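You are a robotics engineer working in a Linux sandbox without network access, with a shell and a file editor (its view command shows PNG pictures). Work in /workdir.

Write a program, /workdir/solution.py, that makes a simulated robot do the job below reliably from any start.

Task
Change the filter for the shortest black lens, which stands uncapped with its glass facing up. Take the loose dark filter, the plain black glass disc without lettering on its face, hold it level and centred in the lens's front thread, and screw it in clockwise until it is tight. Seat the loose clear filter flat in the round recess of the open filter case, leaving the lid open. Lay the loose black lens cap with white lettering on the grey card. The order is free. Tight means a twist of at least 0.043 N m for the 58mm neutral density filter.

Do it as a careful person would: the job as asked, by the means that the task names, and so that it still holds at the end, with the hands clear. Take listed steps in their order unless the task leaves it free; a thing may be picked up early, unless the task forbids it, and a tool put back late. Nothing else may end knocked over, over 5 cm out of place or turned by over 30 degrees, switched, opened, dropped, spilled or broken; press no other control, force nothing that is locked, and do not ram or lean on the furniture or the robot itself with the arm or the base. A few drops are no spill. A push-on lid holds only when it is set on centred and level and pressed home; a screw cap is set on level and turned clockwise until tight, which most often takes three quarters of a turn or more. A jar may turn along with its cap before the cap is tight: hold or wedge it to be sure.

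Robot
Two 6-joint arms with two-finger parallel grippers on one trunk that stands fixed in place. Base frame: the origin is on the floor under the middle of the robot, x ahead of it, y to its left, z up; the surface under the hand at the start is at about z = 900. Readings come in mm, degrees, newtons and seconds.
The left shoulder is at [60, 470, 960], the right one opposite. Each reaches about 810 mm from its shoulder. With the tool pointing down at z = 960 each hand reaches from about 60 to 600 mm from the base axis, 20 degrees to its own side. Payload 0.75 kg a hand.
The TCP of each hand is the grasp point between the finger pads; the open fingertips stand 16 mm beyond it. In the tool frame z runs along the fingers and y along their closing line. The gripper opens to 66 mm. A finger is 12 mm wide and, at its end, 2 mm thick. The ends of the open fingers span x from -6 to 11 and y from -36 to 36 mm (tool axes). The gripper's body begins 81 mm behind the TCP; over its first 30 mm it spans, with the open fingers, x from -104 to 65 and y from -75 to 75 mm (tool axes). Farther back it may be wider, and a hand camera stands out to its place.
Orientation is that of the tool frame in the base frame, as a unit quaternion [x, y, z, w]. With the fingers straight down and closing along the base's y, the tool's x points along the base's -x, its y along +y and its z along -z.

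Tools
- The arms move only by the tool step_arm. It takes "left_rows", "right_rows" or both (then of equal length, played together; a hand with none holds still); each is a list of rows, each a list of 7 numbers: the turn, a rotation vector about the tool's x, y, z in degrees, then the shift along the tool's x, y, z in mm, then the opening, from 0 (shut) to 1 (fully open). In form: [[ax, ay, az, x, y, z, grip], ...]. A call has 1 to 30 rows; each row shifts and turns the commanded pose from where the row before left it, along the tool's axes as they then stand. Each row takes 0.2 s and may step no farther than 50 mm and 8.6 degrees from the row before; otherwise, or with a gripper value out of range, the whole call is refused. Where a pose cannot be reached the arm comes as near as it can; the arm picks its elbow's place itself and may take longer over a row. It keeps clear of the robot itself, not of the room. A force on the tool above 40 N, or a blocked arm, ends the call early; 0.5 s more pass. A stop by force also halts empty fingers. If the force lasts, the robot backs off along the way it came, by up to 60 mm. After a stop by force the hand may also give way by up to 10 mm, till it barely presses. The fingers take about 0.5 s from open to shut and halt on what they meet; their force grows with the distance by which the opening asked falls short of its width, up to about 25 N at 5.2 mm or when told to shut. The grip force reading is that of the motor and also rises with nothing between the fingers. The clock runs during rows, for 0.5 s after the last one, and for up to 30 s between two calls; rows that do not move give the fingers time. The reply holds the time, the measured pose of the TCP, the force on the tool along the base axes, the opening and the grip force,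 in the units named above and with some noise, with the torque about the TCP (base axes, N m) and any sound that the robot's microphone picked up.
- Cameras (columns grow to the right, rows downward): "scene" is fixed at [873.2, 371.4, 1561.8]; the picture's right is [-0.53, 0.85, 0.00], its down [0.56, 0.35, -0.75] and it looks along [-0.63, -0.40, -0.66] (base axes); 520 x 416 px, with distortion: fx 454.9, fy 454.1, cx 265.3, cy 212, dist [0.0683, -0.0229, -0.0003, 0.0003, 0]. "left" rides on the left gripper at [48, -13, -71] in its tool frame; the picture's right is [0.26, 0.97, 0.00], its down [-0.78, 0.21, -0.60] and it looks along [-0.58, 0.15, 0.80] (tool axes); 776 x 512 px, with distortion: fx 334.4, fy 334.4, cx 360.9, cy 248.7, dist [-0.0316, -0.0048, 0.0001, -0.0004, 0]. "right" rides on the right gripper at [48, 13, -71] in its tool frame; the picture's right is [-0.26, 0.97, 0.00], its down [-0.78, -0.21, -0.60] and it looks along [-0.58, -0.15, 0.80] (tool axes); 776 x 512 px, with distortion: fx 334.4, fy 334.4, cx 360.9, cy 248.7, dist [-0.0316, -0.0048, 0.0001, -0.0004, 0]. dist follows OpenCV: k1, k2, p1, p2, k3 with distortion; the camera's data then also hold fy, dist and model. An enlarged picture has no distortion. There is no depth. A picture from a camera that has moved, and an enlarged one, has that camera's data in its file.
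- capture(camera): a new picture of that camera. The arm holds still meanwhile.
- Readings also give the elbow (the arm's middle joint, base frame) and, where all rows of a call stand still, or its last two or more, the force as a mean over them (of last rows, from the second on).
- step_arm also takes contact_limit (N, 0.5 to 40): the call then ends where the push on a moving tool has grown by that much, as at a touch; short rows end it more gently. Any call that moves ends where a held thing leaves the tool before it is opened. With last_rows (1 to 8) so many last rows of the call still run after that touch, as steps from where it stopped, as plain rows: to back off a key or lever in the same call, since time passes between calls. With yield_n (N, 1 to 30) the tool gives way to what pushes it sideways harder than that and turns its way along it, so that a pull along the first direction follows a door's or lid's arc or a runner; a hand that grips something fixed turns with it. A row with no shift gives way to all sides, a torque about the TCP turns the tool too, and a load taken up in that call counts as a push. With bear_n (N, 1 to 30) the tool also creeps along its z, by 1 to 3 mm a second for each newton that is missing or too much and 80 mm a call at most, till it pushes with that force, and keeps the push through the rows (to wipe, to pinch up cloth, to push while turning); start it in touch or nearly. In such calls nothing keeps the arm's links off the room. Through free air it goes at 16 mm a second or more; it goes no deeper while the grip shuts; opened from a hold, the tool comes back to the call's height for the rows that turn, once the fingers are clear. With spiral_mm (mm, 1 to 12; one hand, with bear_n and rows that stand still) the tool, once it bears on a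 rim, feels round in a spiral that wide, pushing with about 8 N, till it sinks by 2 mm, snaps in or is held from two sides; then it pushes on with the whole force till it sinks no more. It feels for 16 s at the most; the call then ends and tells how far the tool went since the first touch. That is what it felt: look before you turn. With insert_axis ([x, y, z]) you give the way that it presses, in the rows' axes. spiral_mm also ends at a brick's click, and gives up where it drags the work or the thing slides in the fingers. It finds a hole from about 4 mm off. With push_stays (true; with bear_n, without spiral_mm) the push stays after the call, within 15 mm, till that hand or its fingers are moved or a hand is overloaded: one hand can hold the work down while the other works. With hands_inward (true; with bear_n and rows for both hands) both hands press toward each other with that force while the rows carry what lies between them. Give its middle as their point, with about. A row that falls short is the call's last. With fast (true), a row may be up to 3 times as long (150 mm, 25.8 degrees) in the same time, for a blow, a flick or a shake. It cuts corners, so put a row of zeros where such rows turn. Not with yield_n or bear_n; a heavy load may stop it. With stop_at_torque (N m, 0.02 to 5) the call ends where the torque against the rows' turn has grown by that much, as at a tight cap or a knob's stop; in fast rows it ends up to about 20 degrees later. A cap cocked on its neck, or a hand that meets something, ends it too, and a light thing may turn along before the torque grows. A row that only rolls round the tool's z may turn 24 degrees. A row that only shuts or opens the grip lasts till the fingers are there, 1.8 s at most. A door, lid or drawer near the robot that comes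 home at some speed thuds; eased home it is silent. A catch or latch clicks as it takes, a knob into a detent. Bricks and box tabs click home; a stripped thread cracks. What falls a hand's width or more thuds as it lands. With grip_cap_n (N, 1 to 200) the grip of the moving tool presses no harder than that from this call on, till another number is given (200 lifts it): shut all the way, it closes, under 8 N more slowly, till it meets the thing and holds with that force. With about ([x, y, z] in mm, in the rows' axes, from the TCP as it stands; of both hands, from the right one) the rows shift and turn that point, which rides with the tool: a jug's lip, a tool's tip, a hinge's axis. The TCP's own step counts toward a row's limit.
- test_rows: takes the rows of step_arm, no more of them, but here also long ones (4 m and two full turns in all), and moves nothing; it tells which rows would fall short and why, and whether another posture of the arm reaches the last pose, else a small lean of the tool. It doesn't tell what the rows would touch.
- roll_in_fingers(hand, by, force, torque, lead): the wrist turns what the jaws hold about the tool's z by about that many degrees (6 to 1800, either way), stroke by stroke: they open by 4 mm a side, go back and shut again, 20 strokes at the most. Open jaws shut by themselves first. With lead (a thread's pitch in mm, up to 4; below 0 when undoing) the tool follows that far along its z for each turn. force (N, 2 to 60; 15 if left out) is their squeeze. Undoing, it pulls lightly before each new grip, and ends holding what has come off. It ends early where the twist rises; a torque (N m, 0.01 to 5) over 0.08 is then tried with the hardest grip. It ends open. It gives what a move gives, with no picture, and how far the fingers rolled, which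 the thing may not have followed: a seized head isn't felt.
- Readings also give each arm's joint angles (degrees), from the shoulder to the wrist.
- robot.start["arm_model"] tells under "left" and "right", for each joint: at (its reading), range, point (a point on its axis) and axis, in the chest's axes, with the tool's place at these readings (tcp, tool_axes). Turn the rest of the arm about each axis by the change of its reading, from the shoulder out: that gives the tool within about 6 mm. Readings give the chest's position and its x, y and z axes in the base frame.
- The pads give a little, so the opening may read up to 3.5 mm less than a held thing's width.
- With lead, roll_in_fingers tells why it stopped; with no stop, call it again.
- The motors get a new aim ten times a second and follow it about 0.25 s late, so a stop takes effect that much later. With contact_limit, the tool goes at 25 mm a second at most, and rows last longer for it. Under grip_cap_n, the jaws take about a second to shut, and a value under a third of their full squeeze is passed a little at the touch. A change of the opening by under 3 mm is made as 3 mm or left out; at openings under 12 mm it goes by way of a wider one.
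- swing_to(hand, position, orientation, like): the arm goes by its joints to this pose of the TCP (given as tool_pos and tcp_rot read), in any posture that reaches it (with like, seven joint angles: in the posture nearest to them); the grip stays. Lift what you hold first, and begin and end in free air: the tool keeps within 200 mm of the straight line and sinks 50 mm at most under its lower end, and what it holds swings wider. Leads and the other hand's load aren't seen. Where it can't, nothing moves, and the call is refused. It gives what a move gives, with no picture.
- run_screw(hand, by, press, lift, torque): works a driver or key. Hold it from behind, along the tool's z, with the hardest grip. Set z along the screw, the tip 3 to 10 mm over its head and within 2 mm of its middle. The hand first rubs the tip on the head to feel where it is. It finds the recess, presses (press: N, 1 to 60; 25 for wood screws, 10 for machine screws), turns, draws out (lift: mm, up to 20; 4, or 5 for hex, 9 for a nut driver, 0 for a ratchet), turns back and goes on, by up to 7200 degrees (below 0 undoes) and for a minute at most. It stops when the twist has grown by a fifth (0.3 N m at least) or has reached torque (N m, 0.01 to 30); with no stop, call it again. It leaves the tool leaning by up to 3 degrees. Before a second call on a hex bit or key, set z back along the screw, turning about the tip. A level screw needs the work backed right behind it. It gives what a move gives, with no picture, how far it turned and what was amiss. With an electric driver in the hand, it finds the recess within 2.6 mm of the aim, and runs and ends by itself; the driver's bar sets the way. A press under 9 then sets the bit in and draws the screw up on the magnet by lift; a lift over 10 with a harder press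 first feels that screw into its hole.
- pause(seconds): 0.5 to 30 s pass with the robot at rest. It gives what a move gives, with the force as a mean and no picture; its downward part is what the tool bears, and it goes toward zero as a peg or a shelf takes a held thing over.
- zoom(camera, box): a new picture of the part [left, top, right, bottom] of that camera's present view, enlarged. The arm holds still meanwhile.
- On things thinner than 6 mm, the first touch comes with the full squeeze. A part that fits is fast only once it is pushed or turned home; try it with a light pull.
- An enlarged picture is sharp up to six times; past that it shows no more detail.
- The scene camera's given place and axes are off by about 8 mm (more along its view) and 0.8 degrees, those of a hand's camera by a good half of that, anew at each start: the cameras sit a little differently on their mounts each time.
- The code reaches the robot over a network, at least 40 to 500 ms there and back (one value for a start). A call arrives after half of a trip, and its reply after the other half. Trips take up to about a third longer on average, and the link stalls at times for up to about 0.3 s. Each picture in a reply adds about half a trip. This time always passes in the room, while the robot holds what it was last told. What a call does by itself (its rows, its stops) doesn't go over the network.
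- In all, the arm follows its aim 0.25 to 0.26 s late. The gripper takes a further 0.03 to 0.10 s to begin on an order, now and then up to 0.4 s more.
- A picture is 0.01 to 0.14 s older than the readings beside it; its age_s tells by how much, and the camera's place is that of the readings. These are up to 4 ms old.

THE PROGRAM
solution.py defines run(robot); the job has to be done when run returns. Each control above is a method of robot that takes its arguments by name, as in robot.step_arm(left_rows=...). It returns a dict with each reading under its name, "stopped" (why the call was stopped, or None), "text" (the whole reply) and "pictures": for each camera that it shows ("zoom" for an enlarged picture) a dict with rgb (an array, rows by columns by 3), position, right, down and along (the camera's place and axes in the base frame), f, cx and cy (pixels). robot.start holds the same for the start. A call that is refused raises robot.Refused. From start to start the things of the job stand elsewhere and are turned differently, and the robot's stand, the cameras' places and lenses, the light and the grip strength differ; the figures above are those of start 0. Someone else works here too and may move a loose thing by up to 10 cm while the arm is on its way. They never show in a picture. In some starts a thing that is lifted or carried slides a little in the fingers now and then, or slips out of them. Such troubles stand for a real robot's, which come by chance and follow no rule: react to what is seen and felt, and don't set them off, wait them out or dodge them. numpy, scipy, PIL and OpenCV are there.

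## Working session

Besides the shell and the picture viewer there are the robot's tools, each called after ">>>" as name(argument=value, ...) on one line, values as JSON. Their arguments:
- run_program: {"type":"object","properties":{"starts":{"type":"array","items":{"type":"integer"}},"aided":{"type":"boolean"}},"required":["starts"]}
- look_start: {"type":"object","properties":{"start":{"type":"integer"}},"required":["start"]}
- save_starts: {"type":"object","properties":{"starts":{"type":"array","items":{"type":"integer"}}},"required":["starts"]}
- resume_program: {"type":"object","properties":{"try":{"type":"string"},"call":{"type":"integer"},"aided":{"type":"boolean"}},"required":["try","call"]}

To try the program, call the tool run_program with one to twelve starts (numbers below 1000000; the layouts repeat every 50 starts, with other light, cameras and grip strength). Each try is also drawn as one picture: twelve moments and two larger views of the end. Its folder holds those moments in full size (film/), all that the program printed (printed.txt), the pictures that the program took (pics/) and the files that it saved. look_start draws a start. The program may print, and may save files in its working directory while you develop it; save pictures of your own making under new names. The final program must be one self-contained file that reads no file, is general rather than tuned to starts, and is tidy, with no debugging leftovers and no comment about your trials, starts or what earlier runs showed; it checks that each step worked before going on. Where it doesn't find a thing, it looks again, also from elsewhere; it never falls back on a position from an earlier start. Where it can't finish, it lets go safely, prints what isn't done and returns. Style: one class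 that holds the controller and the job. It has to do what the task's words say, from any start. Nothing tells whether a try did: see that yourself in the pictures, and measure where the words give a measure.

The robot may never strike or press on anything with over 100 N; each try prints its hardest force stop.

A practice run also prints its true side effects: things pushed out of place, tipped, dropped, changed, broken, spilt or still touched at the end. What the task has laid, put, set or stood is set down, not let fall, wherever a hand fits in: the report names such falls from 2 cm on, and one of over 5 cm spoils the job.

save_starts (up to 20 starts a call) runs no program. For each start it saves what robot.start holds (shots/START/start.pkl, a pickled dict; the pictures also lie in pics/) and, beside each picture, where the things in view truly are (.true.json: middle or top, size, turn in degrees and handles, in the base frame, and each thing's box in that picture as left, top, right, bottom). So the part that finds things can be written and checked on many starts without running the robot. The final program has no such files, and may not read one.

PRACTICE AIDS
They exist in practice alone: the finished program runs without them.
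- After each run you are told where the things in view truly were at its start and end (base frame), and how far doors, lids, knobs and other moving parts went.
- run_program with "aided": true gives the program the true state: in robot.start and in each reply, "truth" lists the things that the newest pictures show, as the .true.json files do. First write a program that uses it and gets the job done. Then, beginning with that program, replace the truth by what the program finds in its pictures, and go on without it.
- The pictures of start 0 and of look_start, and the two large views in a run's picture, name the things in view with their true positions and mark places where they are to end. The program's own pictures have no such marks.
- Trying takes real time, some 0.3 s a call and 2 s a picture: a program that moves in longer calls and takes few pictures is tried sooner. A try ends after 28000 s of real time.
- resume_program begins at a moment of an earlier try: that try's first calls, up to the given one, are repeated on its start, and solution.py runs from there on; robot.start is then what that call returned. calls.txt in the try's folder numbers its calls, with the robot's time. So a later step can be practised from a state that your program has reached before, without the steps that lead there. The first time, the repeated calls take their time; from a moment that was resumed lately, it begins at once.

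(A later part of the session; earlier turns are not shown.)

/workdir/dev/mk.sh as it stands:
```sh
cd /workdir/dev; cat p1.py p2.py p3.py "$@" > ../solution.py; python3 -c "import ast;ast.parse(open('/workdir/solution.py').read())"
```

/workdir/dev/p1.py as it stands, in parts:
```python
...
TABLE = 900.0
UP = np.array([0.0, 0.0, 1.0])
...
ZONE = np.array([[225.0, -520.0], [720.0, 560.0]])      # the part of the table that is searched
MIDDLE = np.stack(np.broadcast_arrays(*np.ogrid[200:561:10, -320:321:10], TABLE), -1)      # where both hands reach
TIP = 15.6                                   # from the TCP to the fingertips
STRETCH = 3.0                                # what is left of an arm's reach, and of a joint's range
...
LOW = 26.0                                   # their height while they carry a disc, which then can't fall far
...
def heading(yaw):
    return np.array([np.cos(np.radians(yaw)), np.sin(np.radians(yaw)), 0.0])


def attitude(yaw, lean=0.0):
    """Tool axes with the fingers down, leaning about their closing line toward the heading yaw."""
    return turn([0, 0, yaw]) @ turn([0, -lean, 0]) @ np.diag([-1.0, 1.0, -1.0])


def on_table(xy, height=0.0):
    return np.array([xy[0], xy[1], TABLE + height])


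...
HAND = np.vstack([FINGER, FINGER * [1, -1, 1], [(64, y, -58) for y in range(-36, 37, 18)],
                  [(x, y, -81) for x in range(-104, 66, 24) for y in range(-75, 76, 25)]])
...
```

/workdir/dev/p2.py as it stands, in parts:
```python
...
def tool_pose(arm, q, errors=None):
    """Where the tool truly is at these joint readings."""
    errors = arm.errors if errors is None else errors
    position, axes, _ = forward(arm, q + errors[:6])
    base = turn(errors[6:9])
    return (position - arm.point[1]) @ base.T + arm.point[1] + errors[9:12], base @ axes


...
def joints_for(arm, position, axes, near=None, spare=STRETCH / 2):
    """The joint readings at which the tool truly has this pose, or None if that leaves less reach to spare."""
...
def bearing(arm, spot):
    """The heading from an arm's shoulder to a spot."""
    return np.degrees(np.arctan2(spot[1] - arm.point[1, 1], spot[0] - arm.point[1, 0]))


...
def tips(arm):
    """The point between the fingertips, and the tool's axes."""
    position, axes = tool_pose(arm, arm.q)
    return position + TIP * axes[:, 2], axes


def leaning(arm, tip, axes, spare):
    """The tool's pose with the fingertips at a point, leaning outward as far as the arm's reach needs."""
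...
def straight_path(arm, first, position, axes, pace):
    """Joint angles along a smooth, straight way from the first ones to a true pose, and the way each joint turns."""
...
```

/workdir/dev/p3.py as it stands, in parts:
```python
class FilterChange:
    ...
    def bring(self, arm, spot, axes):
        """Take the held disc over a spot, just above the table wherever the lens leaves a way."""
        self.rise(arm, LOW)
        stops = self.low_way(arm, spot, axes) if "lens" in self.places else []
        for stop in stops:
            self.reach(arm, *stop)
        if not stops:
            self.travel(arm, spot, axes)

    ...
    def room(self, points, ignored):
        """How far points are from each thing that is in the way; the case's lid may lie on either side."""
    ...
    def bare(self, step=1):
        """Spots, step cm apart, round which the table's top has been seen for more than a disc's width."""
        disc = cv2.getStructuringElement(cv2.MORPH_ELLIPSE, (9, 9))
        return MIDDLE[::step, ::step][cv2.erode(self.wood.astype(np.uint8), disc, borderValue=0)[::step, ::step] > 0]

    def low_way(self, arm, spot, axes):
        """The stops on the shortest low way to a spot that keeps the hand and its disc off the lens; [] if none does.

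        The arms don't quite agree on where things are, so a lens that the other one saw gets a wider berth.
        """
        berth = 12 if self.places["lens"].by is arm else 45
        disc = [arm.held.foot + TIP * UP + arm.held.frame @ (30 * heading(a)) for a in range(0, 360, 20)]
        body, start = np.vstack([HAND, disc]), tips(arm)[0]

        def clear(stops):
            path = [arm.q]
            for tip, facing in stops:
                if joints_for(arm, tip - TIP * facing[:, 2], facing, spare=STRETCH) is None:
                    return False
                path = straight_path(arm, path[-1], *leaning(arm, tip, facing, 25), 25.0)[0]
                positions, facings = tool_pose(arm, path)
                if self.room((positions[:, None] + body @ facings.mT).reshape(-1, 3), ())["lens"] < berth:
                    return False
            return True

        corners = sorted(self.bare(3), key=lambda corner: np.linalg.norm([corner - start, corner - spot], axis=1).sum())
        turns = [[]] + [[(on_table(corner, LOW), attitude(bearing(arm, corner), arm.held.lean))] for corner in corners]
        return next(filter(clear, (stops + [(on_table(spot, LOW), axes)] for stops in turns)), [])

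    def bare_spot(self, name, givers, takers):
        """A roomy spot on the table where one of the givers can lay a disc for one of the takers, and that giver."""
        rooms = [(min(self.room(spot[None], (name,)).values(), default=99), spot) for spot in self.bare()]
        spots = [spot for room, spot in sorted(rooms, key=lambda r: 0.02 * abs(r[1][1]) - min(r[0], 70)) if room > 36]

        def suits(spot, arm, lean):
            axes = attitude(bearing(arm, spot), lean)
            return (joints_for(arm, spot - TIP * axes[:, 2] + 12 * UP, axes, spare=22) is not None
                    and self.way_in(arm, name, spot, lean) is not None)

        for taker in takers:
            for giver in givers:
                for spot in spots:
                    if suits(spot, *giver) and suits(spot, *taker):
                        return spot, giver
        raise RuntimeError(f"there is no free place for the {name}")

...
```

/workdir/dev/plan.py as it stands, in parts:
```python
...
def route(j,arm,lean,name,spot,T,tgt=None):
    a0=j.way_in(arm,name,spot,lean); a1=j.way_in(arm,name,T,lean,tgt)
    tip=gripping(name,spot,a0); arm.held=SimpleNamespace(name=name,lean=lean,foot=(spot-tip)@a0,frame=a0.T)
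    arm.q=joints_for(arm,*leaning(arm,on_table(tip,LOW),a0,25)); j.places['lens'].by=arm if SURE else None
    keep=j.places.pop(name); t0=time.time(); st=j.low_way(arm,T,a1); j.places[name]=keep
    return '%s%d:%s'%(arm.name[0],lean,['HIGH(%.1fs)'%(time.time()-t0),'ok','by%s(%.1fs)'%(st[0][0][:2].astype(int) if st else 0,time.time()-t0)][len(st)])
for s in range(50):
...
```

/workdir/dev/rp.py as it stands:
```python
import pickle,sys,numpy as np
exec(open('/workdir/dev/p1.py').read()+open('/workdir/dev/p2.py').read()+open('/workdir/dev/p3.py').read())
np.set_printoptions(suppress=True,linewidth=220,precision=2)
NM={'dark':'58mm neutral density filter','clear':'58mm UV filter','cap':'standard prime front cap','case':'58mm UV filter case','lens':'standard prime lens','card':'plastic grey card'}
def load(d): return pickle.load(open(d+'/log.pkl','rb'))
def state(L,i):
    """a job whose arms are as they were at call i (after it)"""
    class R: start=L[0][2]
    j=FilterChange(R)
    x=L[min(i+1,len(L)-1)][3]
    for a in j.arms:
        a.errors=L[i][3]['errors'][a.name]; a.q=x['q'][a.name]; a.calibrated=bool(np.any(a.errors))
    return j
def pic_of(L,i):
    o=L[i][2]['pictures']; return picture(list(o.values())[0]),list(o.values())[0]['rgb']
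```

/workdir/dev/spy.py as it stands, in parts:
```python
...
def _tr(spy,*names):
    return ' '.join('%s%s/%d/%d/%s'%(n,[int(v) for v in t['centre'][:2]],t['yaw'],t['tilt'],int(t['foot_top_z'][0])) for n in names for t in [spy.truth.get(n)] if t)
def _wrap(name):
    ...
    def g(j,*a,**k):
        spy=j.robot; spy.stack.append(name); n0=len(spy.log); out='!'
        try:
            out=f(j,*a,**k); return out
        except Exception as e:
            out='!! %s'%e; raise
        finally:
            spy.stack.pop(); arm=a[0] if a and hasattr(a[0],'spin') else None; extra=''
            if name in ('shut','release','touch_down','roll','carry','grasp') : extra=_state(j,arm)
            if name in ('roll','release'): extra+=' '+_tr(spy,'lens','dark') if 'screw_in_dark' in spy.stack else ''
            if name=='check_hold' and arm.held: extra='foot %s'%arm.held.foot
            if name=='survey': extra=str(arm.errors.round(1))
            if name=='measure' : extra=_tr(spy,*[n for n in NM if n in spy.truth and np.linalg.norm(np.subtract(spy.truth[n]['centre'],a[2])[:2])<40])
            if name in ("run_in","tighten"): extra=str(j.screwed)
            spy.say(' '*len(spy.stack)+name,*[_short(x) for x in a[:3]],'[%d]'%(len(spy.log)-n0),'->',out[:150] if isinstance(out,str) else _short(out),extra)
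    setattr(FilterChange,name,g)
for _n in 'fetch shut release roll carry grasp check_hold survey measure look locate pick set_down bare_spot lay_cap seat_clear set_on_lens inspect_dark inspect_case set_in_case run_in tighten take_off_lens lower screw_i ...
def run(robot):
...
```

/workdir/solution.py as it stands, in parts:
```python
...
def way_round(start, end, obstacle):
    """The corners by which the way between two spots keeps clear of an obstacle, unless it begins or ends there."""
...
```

```bash
cd /workdir; python3 - <<'F'
def sub(path, old, new, n=1):
    s=open(path).read(); assert s.count(old)==n, (path, old, s.count(old)); open(path,'w').write(s.replace(old,new))
p3='/workdir/dev/p3.py'
s=open(p3).read(); a=s.index('        corners = sorted(self.bare(3)'); b=s.index('    def bare_spot')
s=s[:a]+'''        corners = sorted(self.bare(3), key=lambda corner: np.linalg.norm([corner - start, corner - spot], axis=1).sum())
        turns = [[(corner, attitude(bearing(arm, corner) + swing, arm.held.lean))]
                 for corner in corners for swing in (0, -50, 50)]
        ways = ([(on_table(stop, height), facing) for stop, facing in stops + [(spot, axes)]]
                for height in (LOW, LOW + 22) for stops in [[]] + turns)
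        return next(filter(clear, ways), [])

'''+s[b:]
open(p3,'w').write(s)
F
sed -i "s/'ok','by%s(%.1fs)'%(st\[0\]\[0\]\[:2\].astype(int)/'ok%s'%('' if not st or st[0][0][2]<930 else '^'),'by%s(%.1fs)'%((st[0][0]-[0,0,900]).astype(int)/" dev/plan.py
python3 dev/plan.py
```

```text
 0 | cap r20:by[290  40  48](2.6s) | clear l0:ok
 1 | cap r0:ok via [280  30] l24:by[470 100  26](0.2s) | clear l0:ok
 2 | cap r0:by[ 350 -110   26](0.2s) via [330   0] l24:ok | clear l0:ok
 3 | cap r0:ok via [280  30] l16:by[470 100  26](0.0s) | clear l0:ok
 4 | cap r8:by[290 -20  26](0.8s) | clear l0:ok
 5 | cap r0:ok via [280  30] l12:by[380  70  26](0.1s) | clear l0:ok
 6 | cap r0:by[ 290 -170   48](2.4s) via [280   0] l16:ok | clear l0:ok
 7 | cap r12:by[350  40  48](1.1s) | clear l12:ok via [330   0] l0:ok
 8 | cap r0:by[ 320 -110   26](0.4s) via [280  30] l20:ok | clear l0:ok
 9 | cap r16:by[290  70  26](0.9s) | clear l0:ok
10 | cap r0:by[350 -50  26](0.1s) via [330   0] l24:ok | clear l0:ok
11 | cap r0:by[ 350 -200   48](1.8s) via [330   0] l28:ok | clear l0:ok
12 | cap r20:by[290  40  48](2.0s) | clear l0:ok
13 | cap r0:by[290 -20  26](0.2s) via [280  30] l20:by[470 100  26](0.1s) | clear l0:ok
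14 | cap r20:by[ 410 -260   48](2.7s) | clear l0:ok
15 | cap r0:by[290 -80  26](0.1s) via [280   0] l16:ok | clear l0:ok
16 | cap r0:by[290 -20  26](0.1s) via [280  30] l16:ok | clear l0:ok
17 | cap r0:ok via [280  30] l28:by[380  70  26](0.2s) | clear l0:ok
18 | cap r0:by[290 -80  26](0.0s) via [280   0] l20:ok | clear l0:ok
19 | cap r0:by[ 320 -110   26](0.4s) via [280  30] l20:by[380  70  26](0.1s) | clear l0:ok
20 | cap r0:by[ 290 -140   48](1.9s) via [280   0] l20:ok | clear l4:ok
21 | cap r20:by[290  40  48](2.2s) | clear l0:ok
22 | cap r0:by[290 -50  26](0.1s) via [280  30] l24:by[380  70  26](0.1s) | clear l0:ok
23 | cap r0:ok via [280   0] l16:ok | clear l0:ok
24 | cap r0:by[290 -50  26](0.3s) via [280  30] l20:by[380  70  26](0.1s) | clear l0:ok
25 | cap r28:by[ 440 -260   26](0.7s) | clear l0:ok
26 | cap r0:by[290 -20  26](0.2s) via [280  30] l12:ok | clear l0:ok
27 | cap l28:by[290  70  26](1.3s) | clear l0:ok
28 | cap r32:by[320 -20  26](2.1s) | clear l8:ok
29 | cap r0:by[ 290 -170   48](1.8s) via [280   0] l16:ok | clear l0:ok
30 | cap r0:ok via [280  30] l24:by[380  70  26](0.1s) | clear l0:ok
32 | cap r0:by[ 320 -110   26](0.3s) via [280  30] l16:ok | clear l0:ok
33 | cap r16:HIGH(2.2s) | clear l0:ok
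34 | cap r0:by[ 320 -110   26](0.4s) via [280  30] l8:ok | clear l0:ok
35 | cap l28:by[320 -50  26](0.2s) | clear l0:ok
36 | cap r0:by[290 -20  26](0.1s) via [280  30] l24:by[470 100  26](0.1s) | clear l0:ok
37 | cap r20:by[290  10  48](3.3s) | clear l0:ok
38 | cap l28:by[380  10  26](0.3s) | clear l0:ok
39 | cap r20:HIGH(2.3s) | clear l0:ok
40 | cap r0:by[290 -50  26](0.0s) via [280   0] l28:ok | clear l0:ok
41 | cap r0:by[ 320 -170   26](0.5s) via [280   0] l28:ok | clear l0:ok
42 | cap r20:by[350 -20  48](1.2s) | clear l8:ok
43 | cap r0:by[ 320 -110   26](0.5s) via [280  30] l28:by[380  70  26](0.2s) | clear l0:ok
44 | cap l28:by[290 220  26](2.4s) | clear l0:ok
45 | cap r0:by[ 290 -230   26](0.9s) via [280   0] l16:ok | clear l0:ok
46 | cap r0:by[290 -80  26](0.0s) via [280   0] l28:ok | clear l0:ok
47 | cap r16:HIGH(1.5s) | clear l8:ok
48 | cap r24:HIGH(4.5s) | clear l0:ok
49 | cap r0:by[ 290 -140   48](1.3s) via [280   0] l24:ok | clear l0:ok
```

```bash
cd /workdir; python3 - <<'F'
p3='/workdir/dev/p3.py'
s=open(p3).read(); a=s.index('    def low_way'); b=s.index('    def bare_spot')
s=s[:a]+'''    def way_round(self, arm, spot, axes):
        """The stops on the lowest way to a spot that keeps the hand off the lens and its disc beside it, or [].

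        The arms don't quite agree on where things are, so a lens that the other one saw gets a wider berth.
        """
        berth, held, start = 12 if self.places["lens"].by is arm else 45, arm.held, tips(arm)[0]
        body = np.vstack([HAND, [held.foot + TIP * UP + held.frame @ (30 * heading(a) - under * UP)
                                 for a in range(0, 360, 20) for under in (0, 45)]])

        def free(stops):
            path = [arm.q]
            for tip, facing in stops:
                if joints_for(arm, tip - TIP * facing[:, 2], facing, spare=STRETCH) is None:
                    return False
                path = straight_path(arm, path[-1], *leaning(arm, tip, facing, 25), 25.0)[0]
                positions, facings = tool_pose(arm, path)
                if self.room((positions[:, None] + body @ facings.swapaxes(1, 2)).reshape(-1, 3), ())["lens"] < berth:
                    return False
            return True

        corners = sorted(self.bare(3), key=lambda corner: np.linalg.norm([corner - start, corner - spot], axis=1).sum())
        detours = [[(corner, attitude(bearing(arm, corner) + swing, held.lean))]
                   for corner in corners for swing in (0, -50, 50)]
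        ways = ([(on_table(stop, height), facing) for stop, facing in detour + [(spot, axes)]]
                for height in (LOW, LOW + 22, LOW + 44) for detour in [[]] + detours)
        return next(filter(free, ways), [])

'''+s[b:]
s=s.replace('self.low_way(','self.way_round(').replace('just above the table wherever the lens leaves a way.','as near the table as the lens allows, so that a slip does little harm.')
open(p3,'w').write(s)
F
sed -i 's/j.low_way/j.way_round/' dev/plan.py; python3 dev/plan.py | grep "HIGH\| 70\]([0-9]\|  70\](" ; echo; python3 dev/plan.py unsure | grep -c "clear.*HIGH"; awk 'length>120' dev/p?.py
```

```text
33 | cap r16:HIGH(3.4s) | clear l0:ok
39 | cap r20:HIGH(3.6s) | clear l0:ok
47 | cap r16:HIGH(2.3s) | clear l8:ok
48 | cap r24:HIGH(6.8s) | clear l0:ok

0
    im=(255*(im/255.)**0.7).astype(np.uint8); im=cv2.resize(im,(int(776*sc),int(512*sc)),interpolation=cv2.INTER_AREA); cv2.putText(im,a,(4,14),0,.5,(0,0,255),1); T.append(im)
T+=[0*T[0]]*(-len(T)%cols); cv2.imwrite('/workdir/v/m.png',np.vstack([np.hstack(T[i:i+cols]) for i in range(0,len(T),cols)]))
```

```bash
cd /workdir; python3 - <<'F'
def sub(path, old, new, n=1):
    s=open(path).read(); assert s.count(old)==n, (path, old, s.count(old)); open(path,'w').write(s.replace(old,new))
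p1,p3='/workdir/dev/p1.py','/workdir/dev/p3.py'
sub(p3,'''        body = np.vstack([HAND, [held.foot + TIP * UP + held.frame @ (30 * heading(a) - under * UP)
                                 for a in range(0, 360, 20) for under in (0, 45)]])
''','''        body = np.vstack([HAND, [held.foot + TIP * UP + 30 * held.frame @ heading(a) for a in range(0, 360, 20)]])
''')
sub(p3,'(LOW, LOW + 22, LOW + 44)','(LOW, LOW + 22)')
sub(p3,'The stops on the lowest way to a spot that keeps the hand off the lens and its disc beside it, or [].','The stops on a low way to a spot that keeps the hand and its disc off the lens; none if there is no such way.')
sub(p1,'-320:321:10], TABLE), -1)      # where both hands reach','-410:411:10], TABLE), -1)      # spots near the robot')
F
python3 dev/plan.py | cut -c1-110 | awk '{print}' | grep -v "r0:ok"; awk 'length>120' dev/p[123].py
```

```text
 0 | cap r20:by[ 500 -290   26](1.8s) | clear l0:ok
 2 | cap r0:by[ 350 -110   26](0.2s) via [330   0] l24:ok | clear l0:ok
 4 | cap r8:by[290 -20  26](0.9s) | clear l0:ok
 6 | cap r0:by[ 290 -170   48](3.5s) via [280   0] l16:ok | clear l0:ok
 7 | cap r12:by[ 440 -350   26](1.3s) | clear l12:ok via [330   0] l0:ok
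 8 | cap r0:by[ 320 -110   26](0.4s) via [280  30] l20:ok | clear l0:ok
 9 | cap r16:by[ 470 -290   26](0.9s) | clear l0:ok
10 | cap r0:by[350 -50  26](0.1s) via [330   0] l24:ok | clear l0:ok
11 | cap r0:by[ 350 -200   48](3.1s) via [330   0] l28:ok | clear l0:ok
12 | cap r20:by[ 470 -290   26](1.4s) | clear l0:ok
13 | cap r0:by[290 -20  26](0.2s) via [280  30] l20:by[470 100  26](0.1s) | clear l0:ok
14 | cap r20:by[ 410 -260   48](3.9s) | clear l0:ok
15 | cap r0:by[290 -80  26](0.1s) via [280   0] l16:ok | clear l0:ok
16 | cap r0:by[290 -20  26](0.1s) via [280  30] l16:ok | clear l0:ok
18 | cap r0:by[290 -80  26](0.1s) via [280   0] l20:ok | clear l0:ok
19 | cap r0:by[ 320 -110   26](0.5s) via [280  30] l20:by[380  70  26](0.1s) | clear l0:ok
20 | cap r0:by[ 290 -140   48](2.8s) via [280   0] l20:ok | clear l4:ok
21 | cap r20:by[ 470 -290   26](1.4s) | clear l0:ok
22 | cap r0:by[290 -50  26](0.1s) via [280  30] l24:by[380  70  26](0.1s) | clear l0:ok
24 | cap r0:by[290 -50  26](0.3s) via [280  30] l20:by[380  70  26](0.1s) | clear l0:ok
25 | cap r28:by[ 440 -260   26](0.8s) | clear l0:ok
26 | cap r0:by[290 -20  26](0.3s) via [280  30] l12:ok | clear l0:ok
27 | cap l28:by[290  70  26](1.4s) | clear l0:ok
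28 | cap r32:by[320 -20  26](2.3s) | clear l8:ok
29 | cap r0:by[ 290 -170   48](2.9s) via [280   0] l16:ok | clear l0:ok
32 | cap r0:by[ 320 -110   26](0.3s) via [280  30] l16:ok | clear l0:ok
33 | cap r16:by[ 410 -350   26](0.5s) | clear l0:ok
34 | cap r0:by[ 320 -110   26](0.5s) via [280  30] l8:ok | clear l0:ok
35 | cap l28:by[320 -50  26](0.3s) | clear l0:ok
36 | cap r0:by[290 -20  26](0.1s) via [280  30] l24:by[470 100  26](0.1s) | clear l0:ok
37 | cap r20:by[ 500 -290   26](1.7s) | clear l0:ok
38 | cap l28:by[380  10  26](0.3s) | clear l0:ok
39 | cap r20:by[ 470 -290   26](0.2s) | clear l0:ok
40 | cap r0:by[290 -50  26](0.0s) via [280   0] l28:ok | clear l0:ok
41 | cap r0:by[ 320 -170   26](0.5s) via [280   0] l28:ok | clear l0:ok
42 | cap r20:by[ 470 -350   48](2.5s) | clear l8:ok
43 | cap r0:by[ 320 -110   26](0.5s) via [280  30] l28:by[380  70  26](0.2s) | clear l0:ok
44 | cap l28:by[290 220  26](2.8s) | clear l0:ok
45 | cap r0:by[ 290 -230   26](1.0s) via [280   0] l16:ok | clear l0:ok
46 | cap r0:by[290 -80  26](0.1s) via [280   0] l28:ok | clear l0:ok
47 | cap r16:by[ 470 -290   26](0.5s) | clear l8:ok
48 | cap r24:HIGH(4.9s) | clear l0:ok
49 | cap r0:by[ 290 -140   48](2.6s) via [280   0] l24:ok | clear l0:ok
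```

```bash
cd /workdir; python3 - <<'F'
s=open('/workdir/dev/plan.py').read()
s=s.replace("    return '%s%d:%s'%(","""    q=[arm.q]; m=999
    for tp,fc in st:
        q=straight_path(arm,q[-1],*leaning(arm,tp,fc,25),25.)[0]; P,Fc=tool_pose(arm,q)
        body=np.vstack([HAND,[arm.held.foot+TIP*UP+30*arm.held.frame@heading(a) for a in range(0,360,20)]]); pts=(P[:,None]+body@Fc.swapaxes(1,2)).reshape(-1,3)
        c=j.places['lens'].spot+[270,-107,0]; m=min(m,np.maximum(np.linalg.norm((pts-c)[:,:2],axis=1)-55,pts[:,2]-930).min()); LOWEST.append(pts[:,2].min()); OTHER.append(m)
    return '%s%d:%s'%(""").replace("SURE=","LOWEST=[];OTHER=[]\nSURE=")+"print(np.sort(LOWEST)[:8],np.sort(OTHER)[:8])\n"
exec(s)
F
sh dev/mk.sh spy.py
```

```text
 0 | cap r20:by[ 500 -290   26](1.7s) | clear l0:ok
 1 | cap r0:ok via [280  30] l24:by[470 100  26](0.2s) | clear l0:ok
 2 | cap r0:by[ 350 -110   26](0.2s) via [330   0] l24:ok | clear l0:ok
 3 | cap r0:ok via [280  30] l16:by[470 100  26](0.1s) | clear l0:ok
 4 | cap r8:by[290 -20  26](1.0s) | clear l0:ok
 5 | cap r0:ok via [280  30] l12:by[380  70  26](0.1s) | clear l0:ok
 6 | cap r0:by[ 290 -170   48](3.5s) via [280   0] l16:ok | clear l0:ok
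 7 | cap r12:by[ 440 -350   26](1.0s) | clear l12:ok via [330   0] l0:ok
 8 | cap r0:by[ 320 -110   26](0.4s) via [280  30] l20:ok | clear l0:ok
 9 | cap r16:by[ 470 -290   26](0.9s) | clear l0:ok
10 | cap r0:by[350 -50  26](0.1s) via [330   0] l24:ok | clear l0:ok
11 | cap r0:by[ 350 -200   48](3.1s) via [330   0] l28:ok | clear l0:ok
12 | cap r20:by[ 470 -290   26](1.3s) | clear l0:ok
13 | cap r0:by[290 -20  26](0.2s) via [280  30] l20:by[470 100  26](0.1s) | clear l0:ok
14 | cap r20:by[ 410 -260   48](3.9s) | clear l0:ok
15 | cap r0:by[290 -80  26](0.1s) via [280   0] l16:ok | clear l0:ok
16 | cap r0:by[290 -20  26](0.1s) via [280  30] l16:ok | clear l0:ok
17 | cap r0:ok via [280  30] l28:by[380  70  26](0.2s) | clear l0:ok
18 | cap r0:by[290 -80  26](0.1s) via [280   0] l20:ok | clear l0:ok
19 | cap r0:by[ 320 -110   26](0.5s) via [280  30] l20:by[380  70  26](0.1s) | clear l0:ok
20 | cap r0:by[ 290 -140   48](2.9s) via [280   0] l20:ok | clear l4:ok
21 | cap r20:by[ 470 -290   26](1.5s) | clear l0:ok
22 | cap r0:by[290 -50  26](0.1s) via [280  30] l24:by[380  70  26](0.2s) | clear l0:ok
23 | cap r0:ok via [280   0] l16:ok | clear l0:ok
24 | cap r0:by[290 -50  26](0.3s) via [280  30] l20:by[380  70  26](0.1s) | clear l0:ok
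25 | cap r28:by[ 440 -260   26](0.9s) | clear l0:ok
26 | cap r0:by[290 -20  26](0.3s) via [280  30] l12:ok | clear l0:ok
27 | cap l28:by[290  70  26](1.4s) | clear l0:ok
28 | cap r32:by[320 -20  26](2.4s) | clear l8:ok
29 | cap r0:by[ 290 -170   48](2.8s) via [280   0] l16:ok | clear l0:ok
30 | cap r0:ok via [280  30] l24:by[380  70  26](0.1s) | clear l0:ok
32 | cap r0:by[ 320 -110   26](0.3s) via [280  30] l16:ok | clear l0:ok
33 | cap r16:by[ 410 -350   26](0.5s) | clear l0:ok
34 | cap r0:by[ 320 -110   26](0.4s) via [280  30] l8:ok | clear l0:ok
35 | cap l28:by[320 -50  26](0.3s) | clear l0:ok
36 | cap r0:by[290 -20  26](0.1s) via [280  30] l24:by[470 100  26](0.1s) | clear l0:ok
37 | cap r20:by[ 500 -290   26](1.7s) | clear l0:ok
38 | cap l28:by[380  10  26](0.3s) | clear l0:ok
39 | cap r20:by[ 470 -290   26](0.2s) | clear l0:ok
40 | cap r0:by[290 -50  26](0.1s) via [280   0] l28:ok | clear l0:ok
41 | cap r0:by[ 320 -170   26](0.5s) via [280   0] l28:ok | clear l0:ok
42 | cap r20:by[ 470 -350   48](2.3s) | clear l8:ok
43 | cap r0:by[ 320 -110   26](0.5s) via [280  30] l28:by[380  70  26](0.2s) | clear l0:ok
44 | cap l28:by[290 220  26](2.7s) | clear l0:ok
45 | cap r0:by[ 290 -230   26](1.0s) via [280   0] l16:ok | clear l0:ok
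46 | cap r0:by[290 -80  26](0.1s) via [280   0] l28:ok | clear l0:ok
47 | cap r16:by[ 470 -290   26](0.6s) | clear l8:ok
48 | cap r24:HIGH(4.9s) | clear l0:ok
49 | cap r0:by[ 290 -140   48](2.6s) via [280   0] l24:ok | clear l0:ok
[918.23 919.5  919.63 919.94 920.27 920.31 920.32 920.34] [40.39 49.47 52.37 52.37 52.56 53.67 54.26 66.54]
```

```bash
cd /workdir; sed -i "s/for _n in 'fetch shut/for _n in 'way_round fetch shut/" dev/spy.py; python3 - <<'F'
s=open('/workdir/dev/spy.py').read()
s=s.replace("            if name=='survey'","            if name=='way_round': extra='sure %s from %s lens %s '%(j.places['lens'].by is arm,tips(arm)[0].round(),j.places['lens'].spot.round())+_tr(spy,'lens')\n            if name=='survey'")
open('/workdir/dev/spy.py','w').write(s)
F
sh dev/mk.sh spy.py
```

```text
(no output)
```

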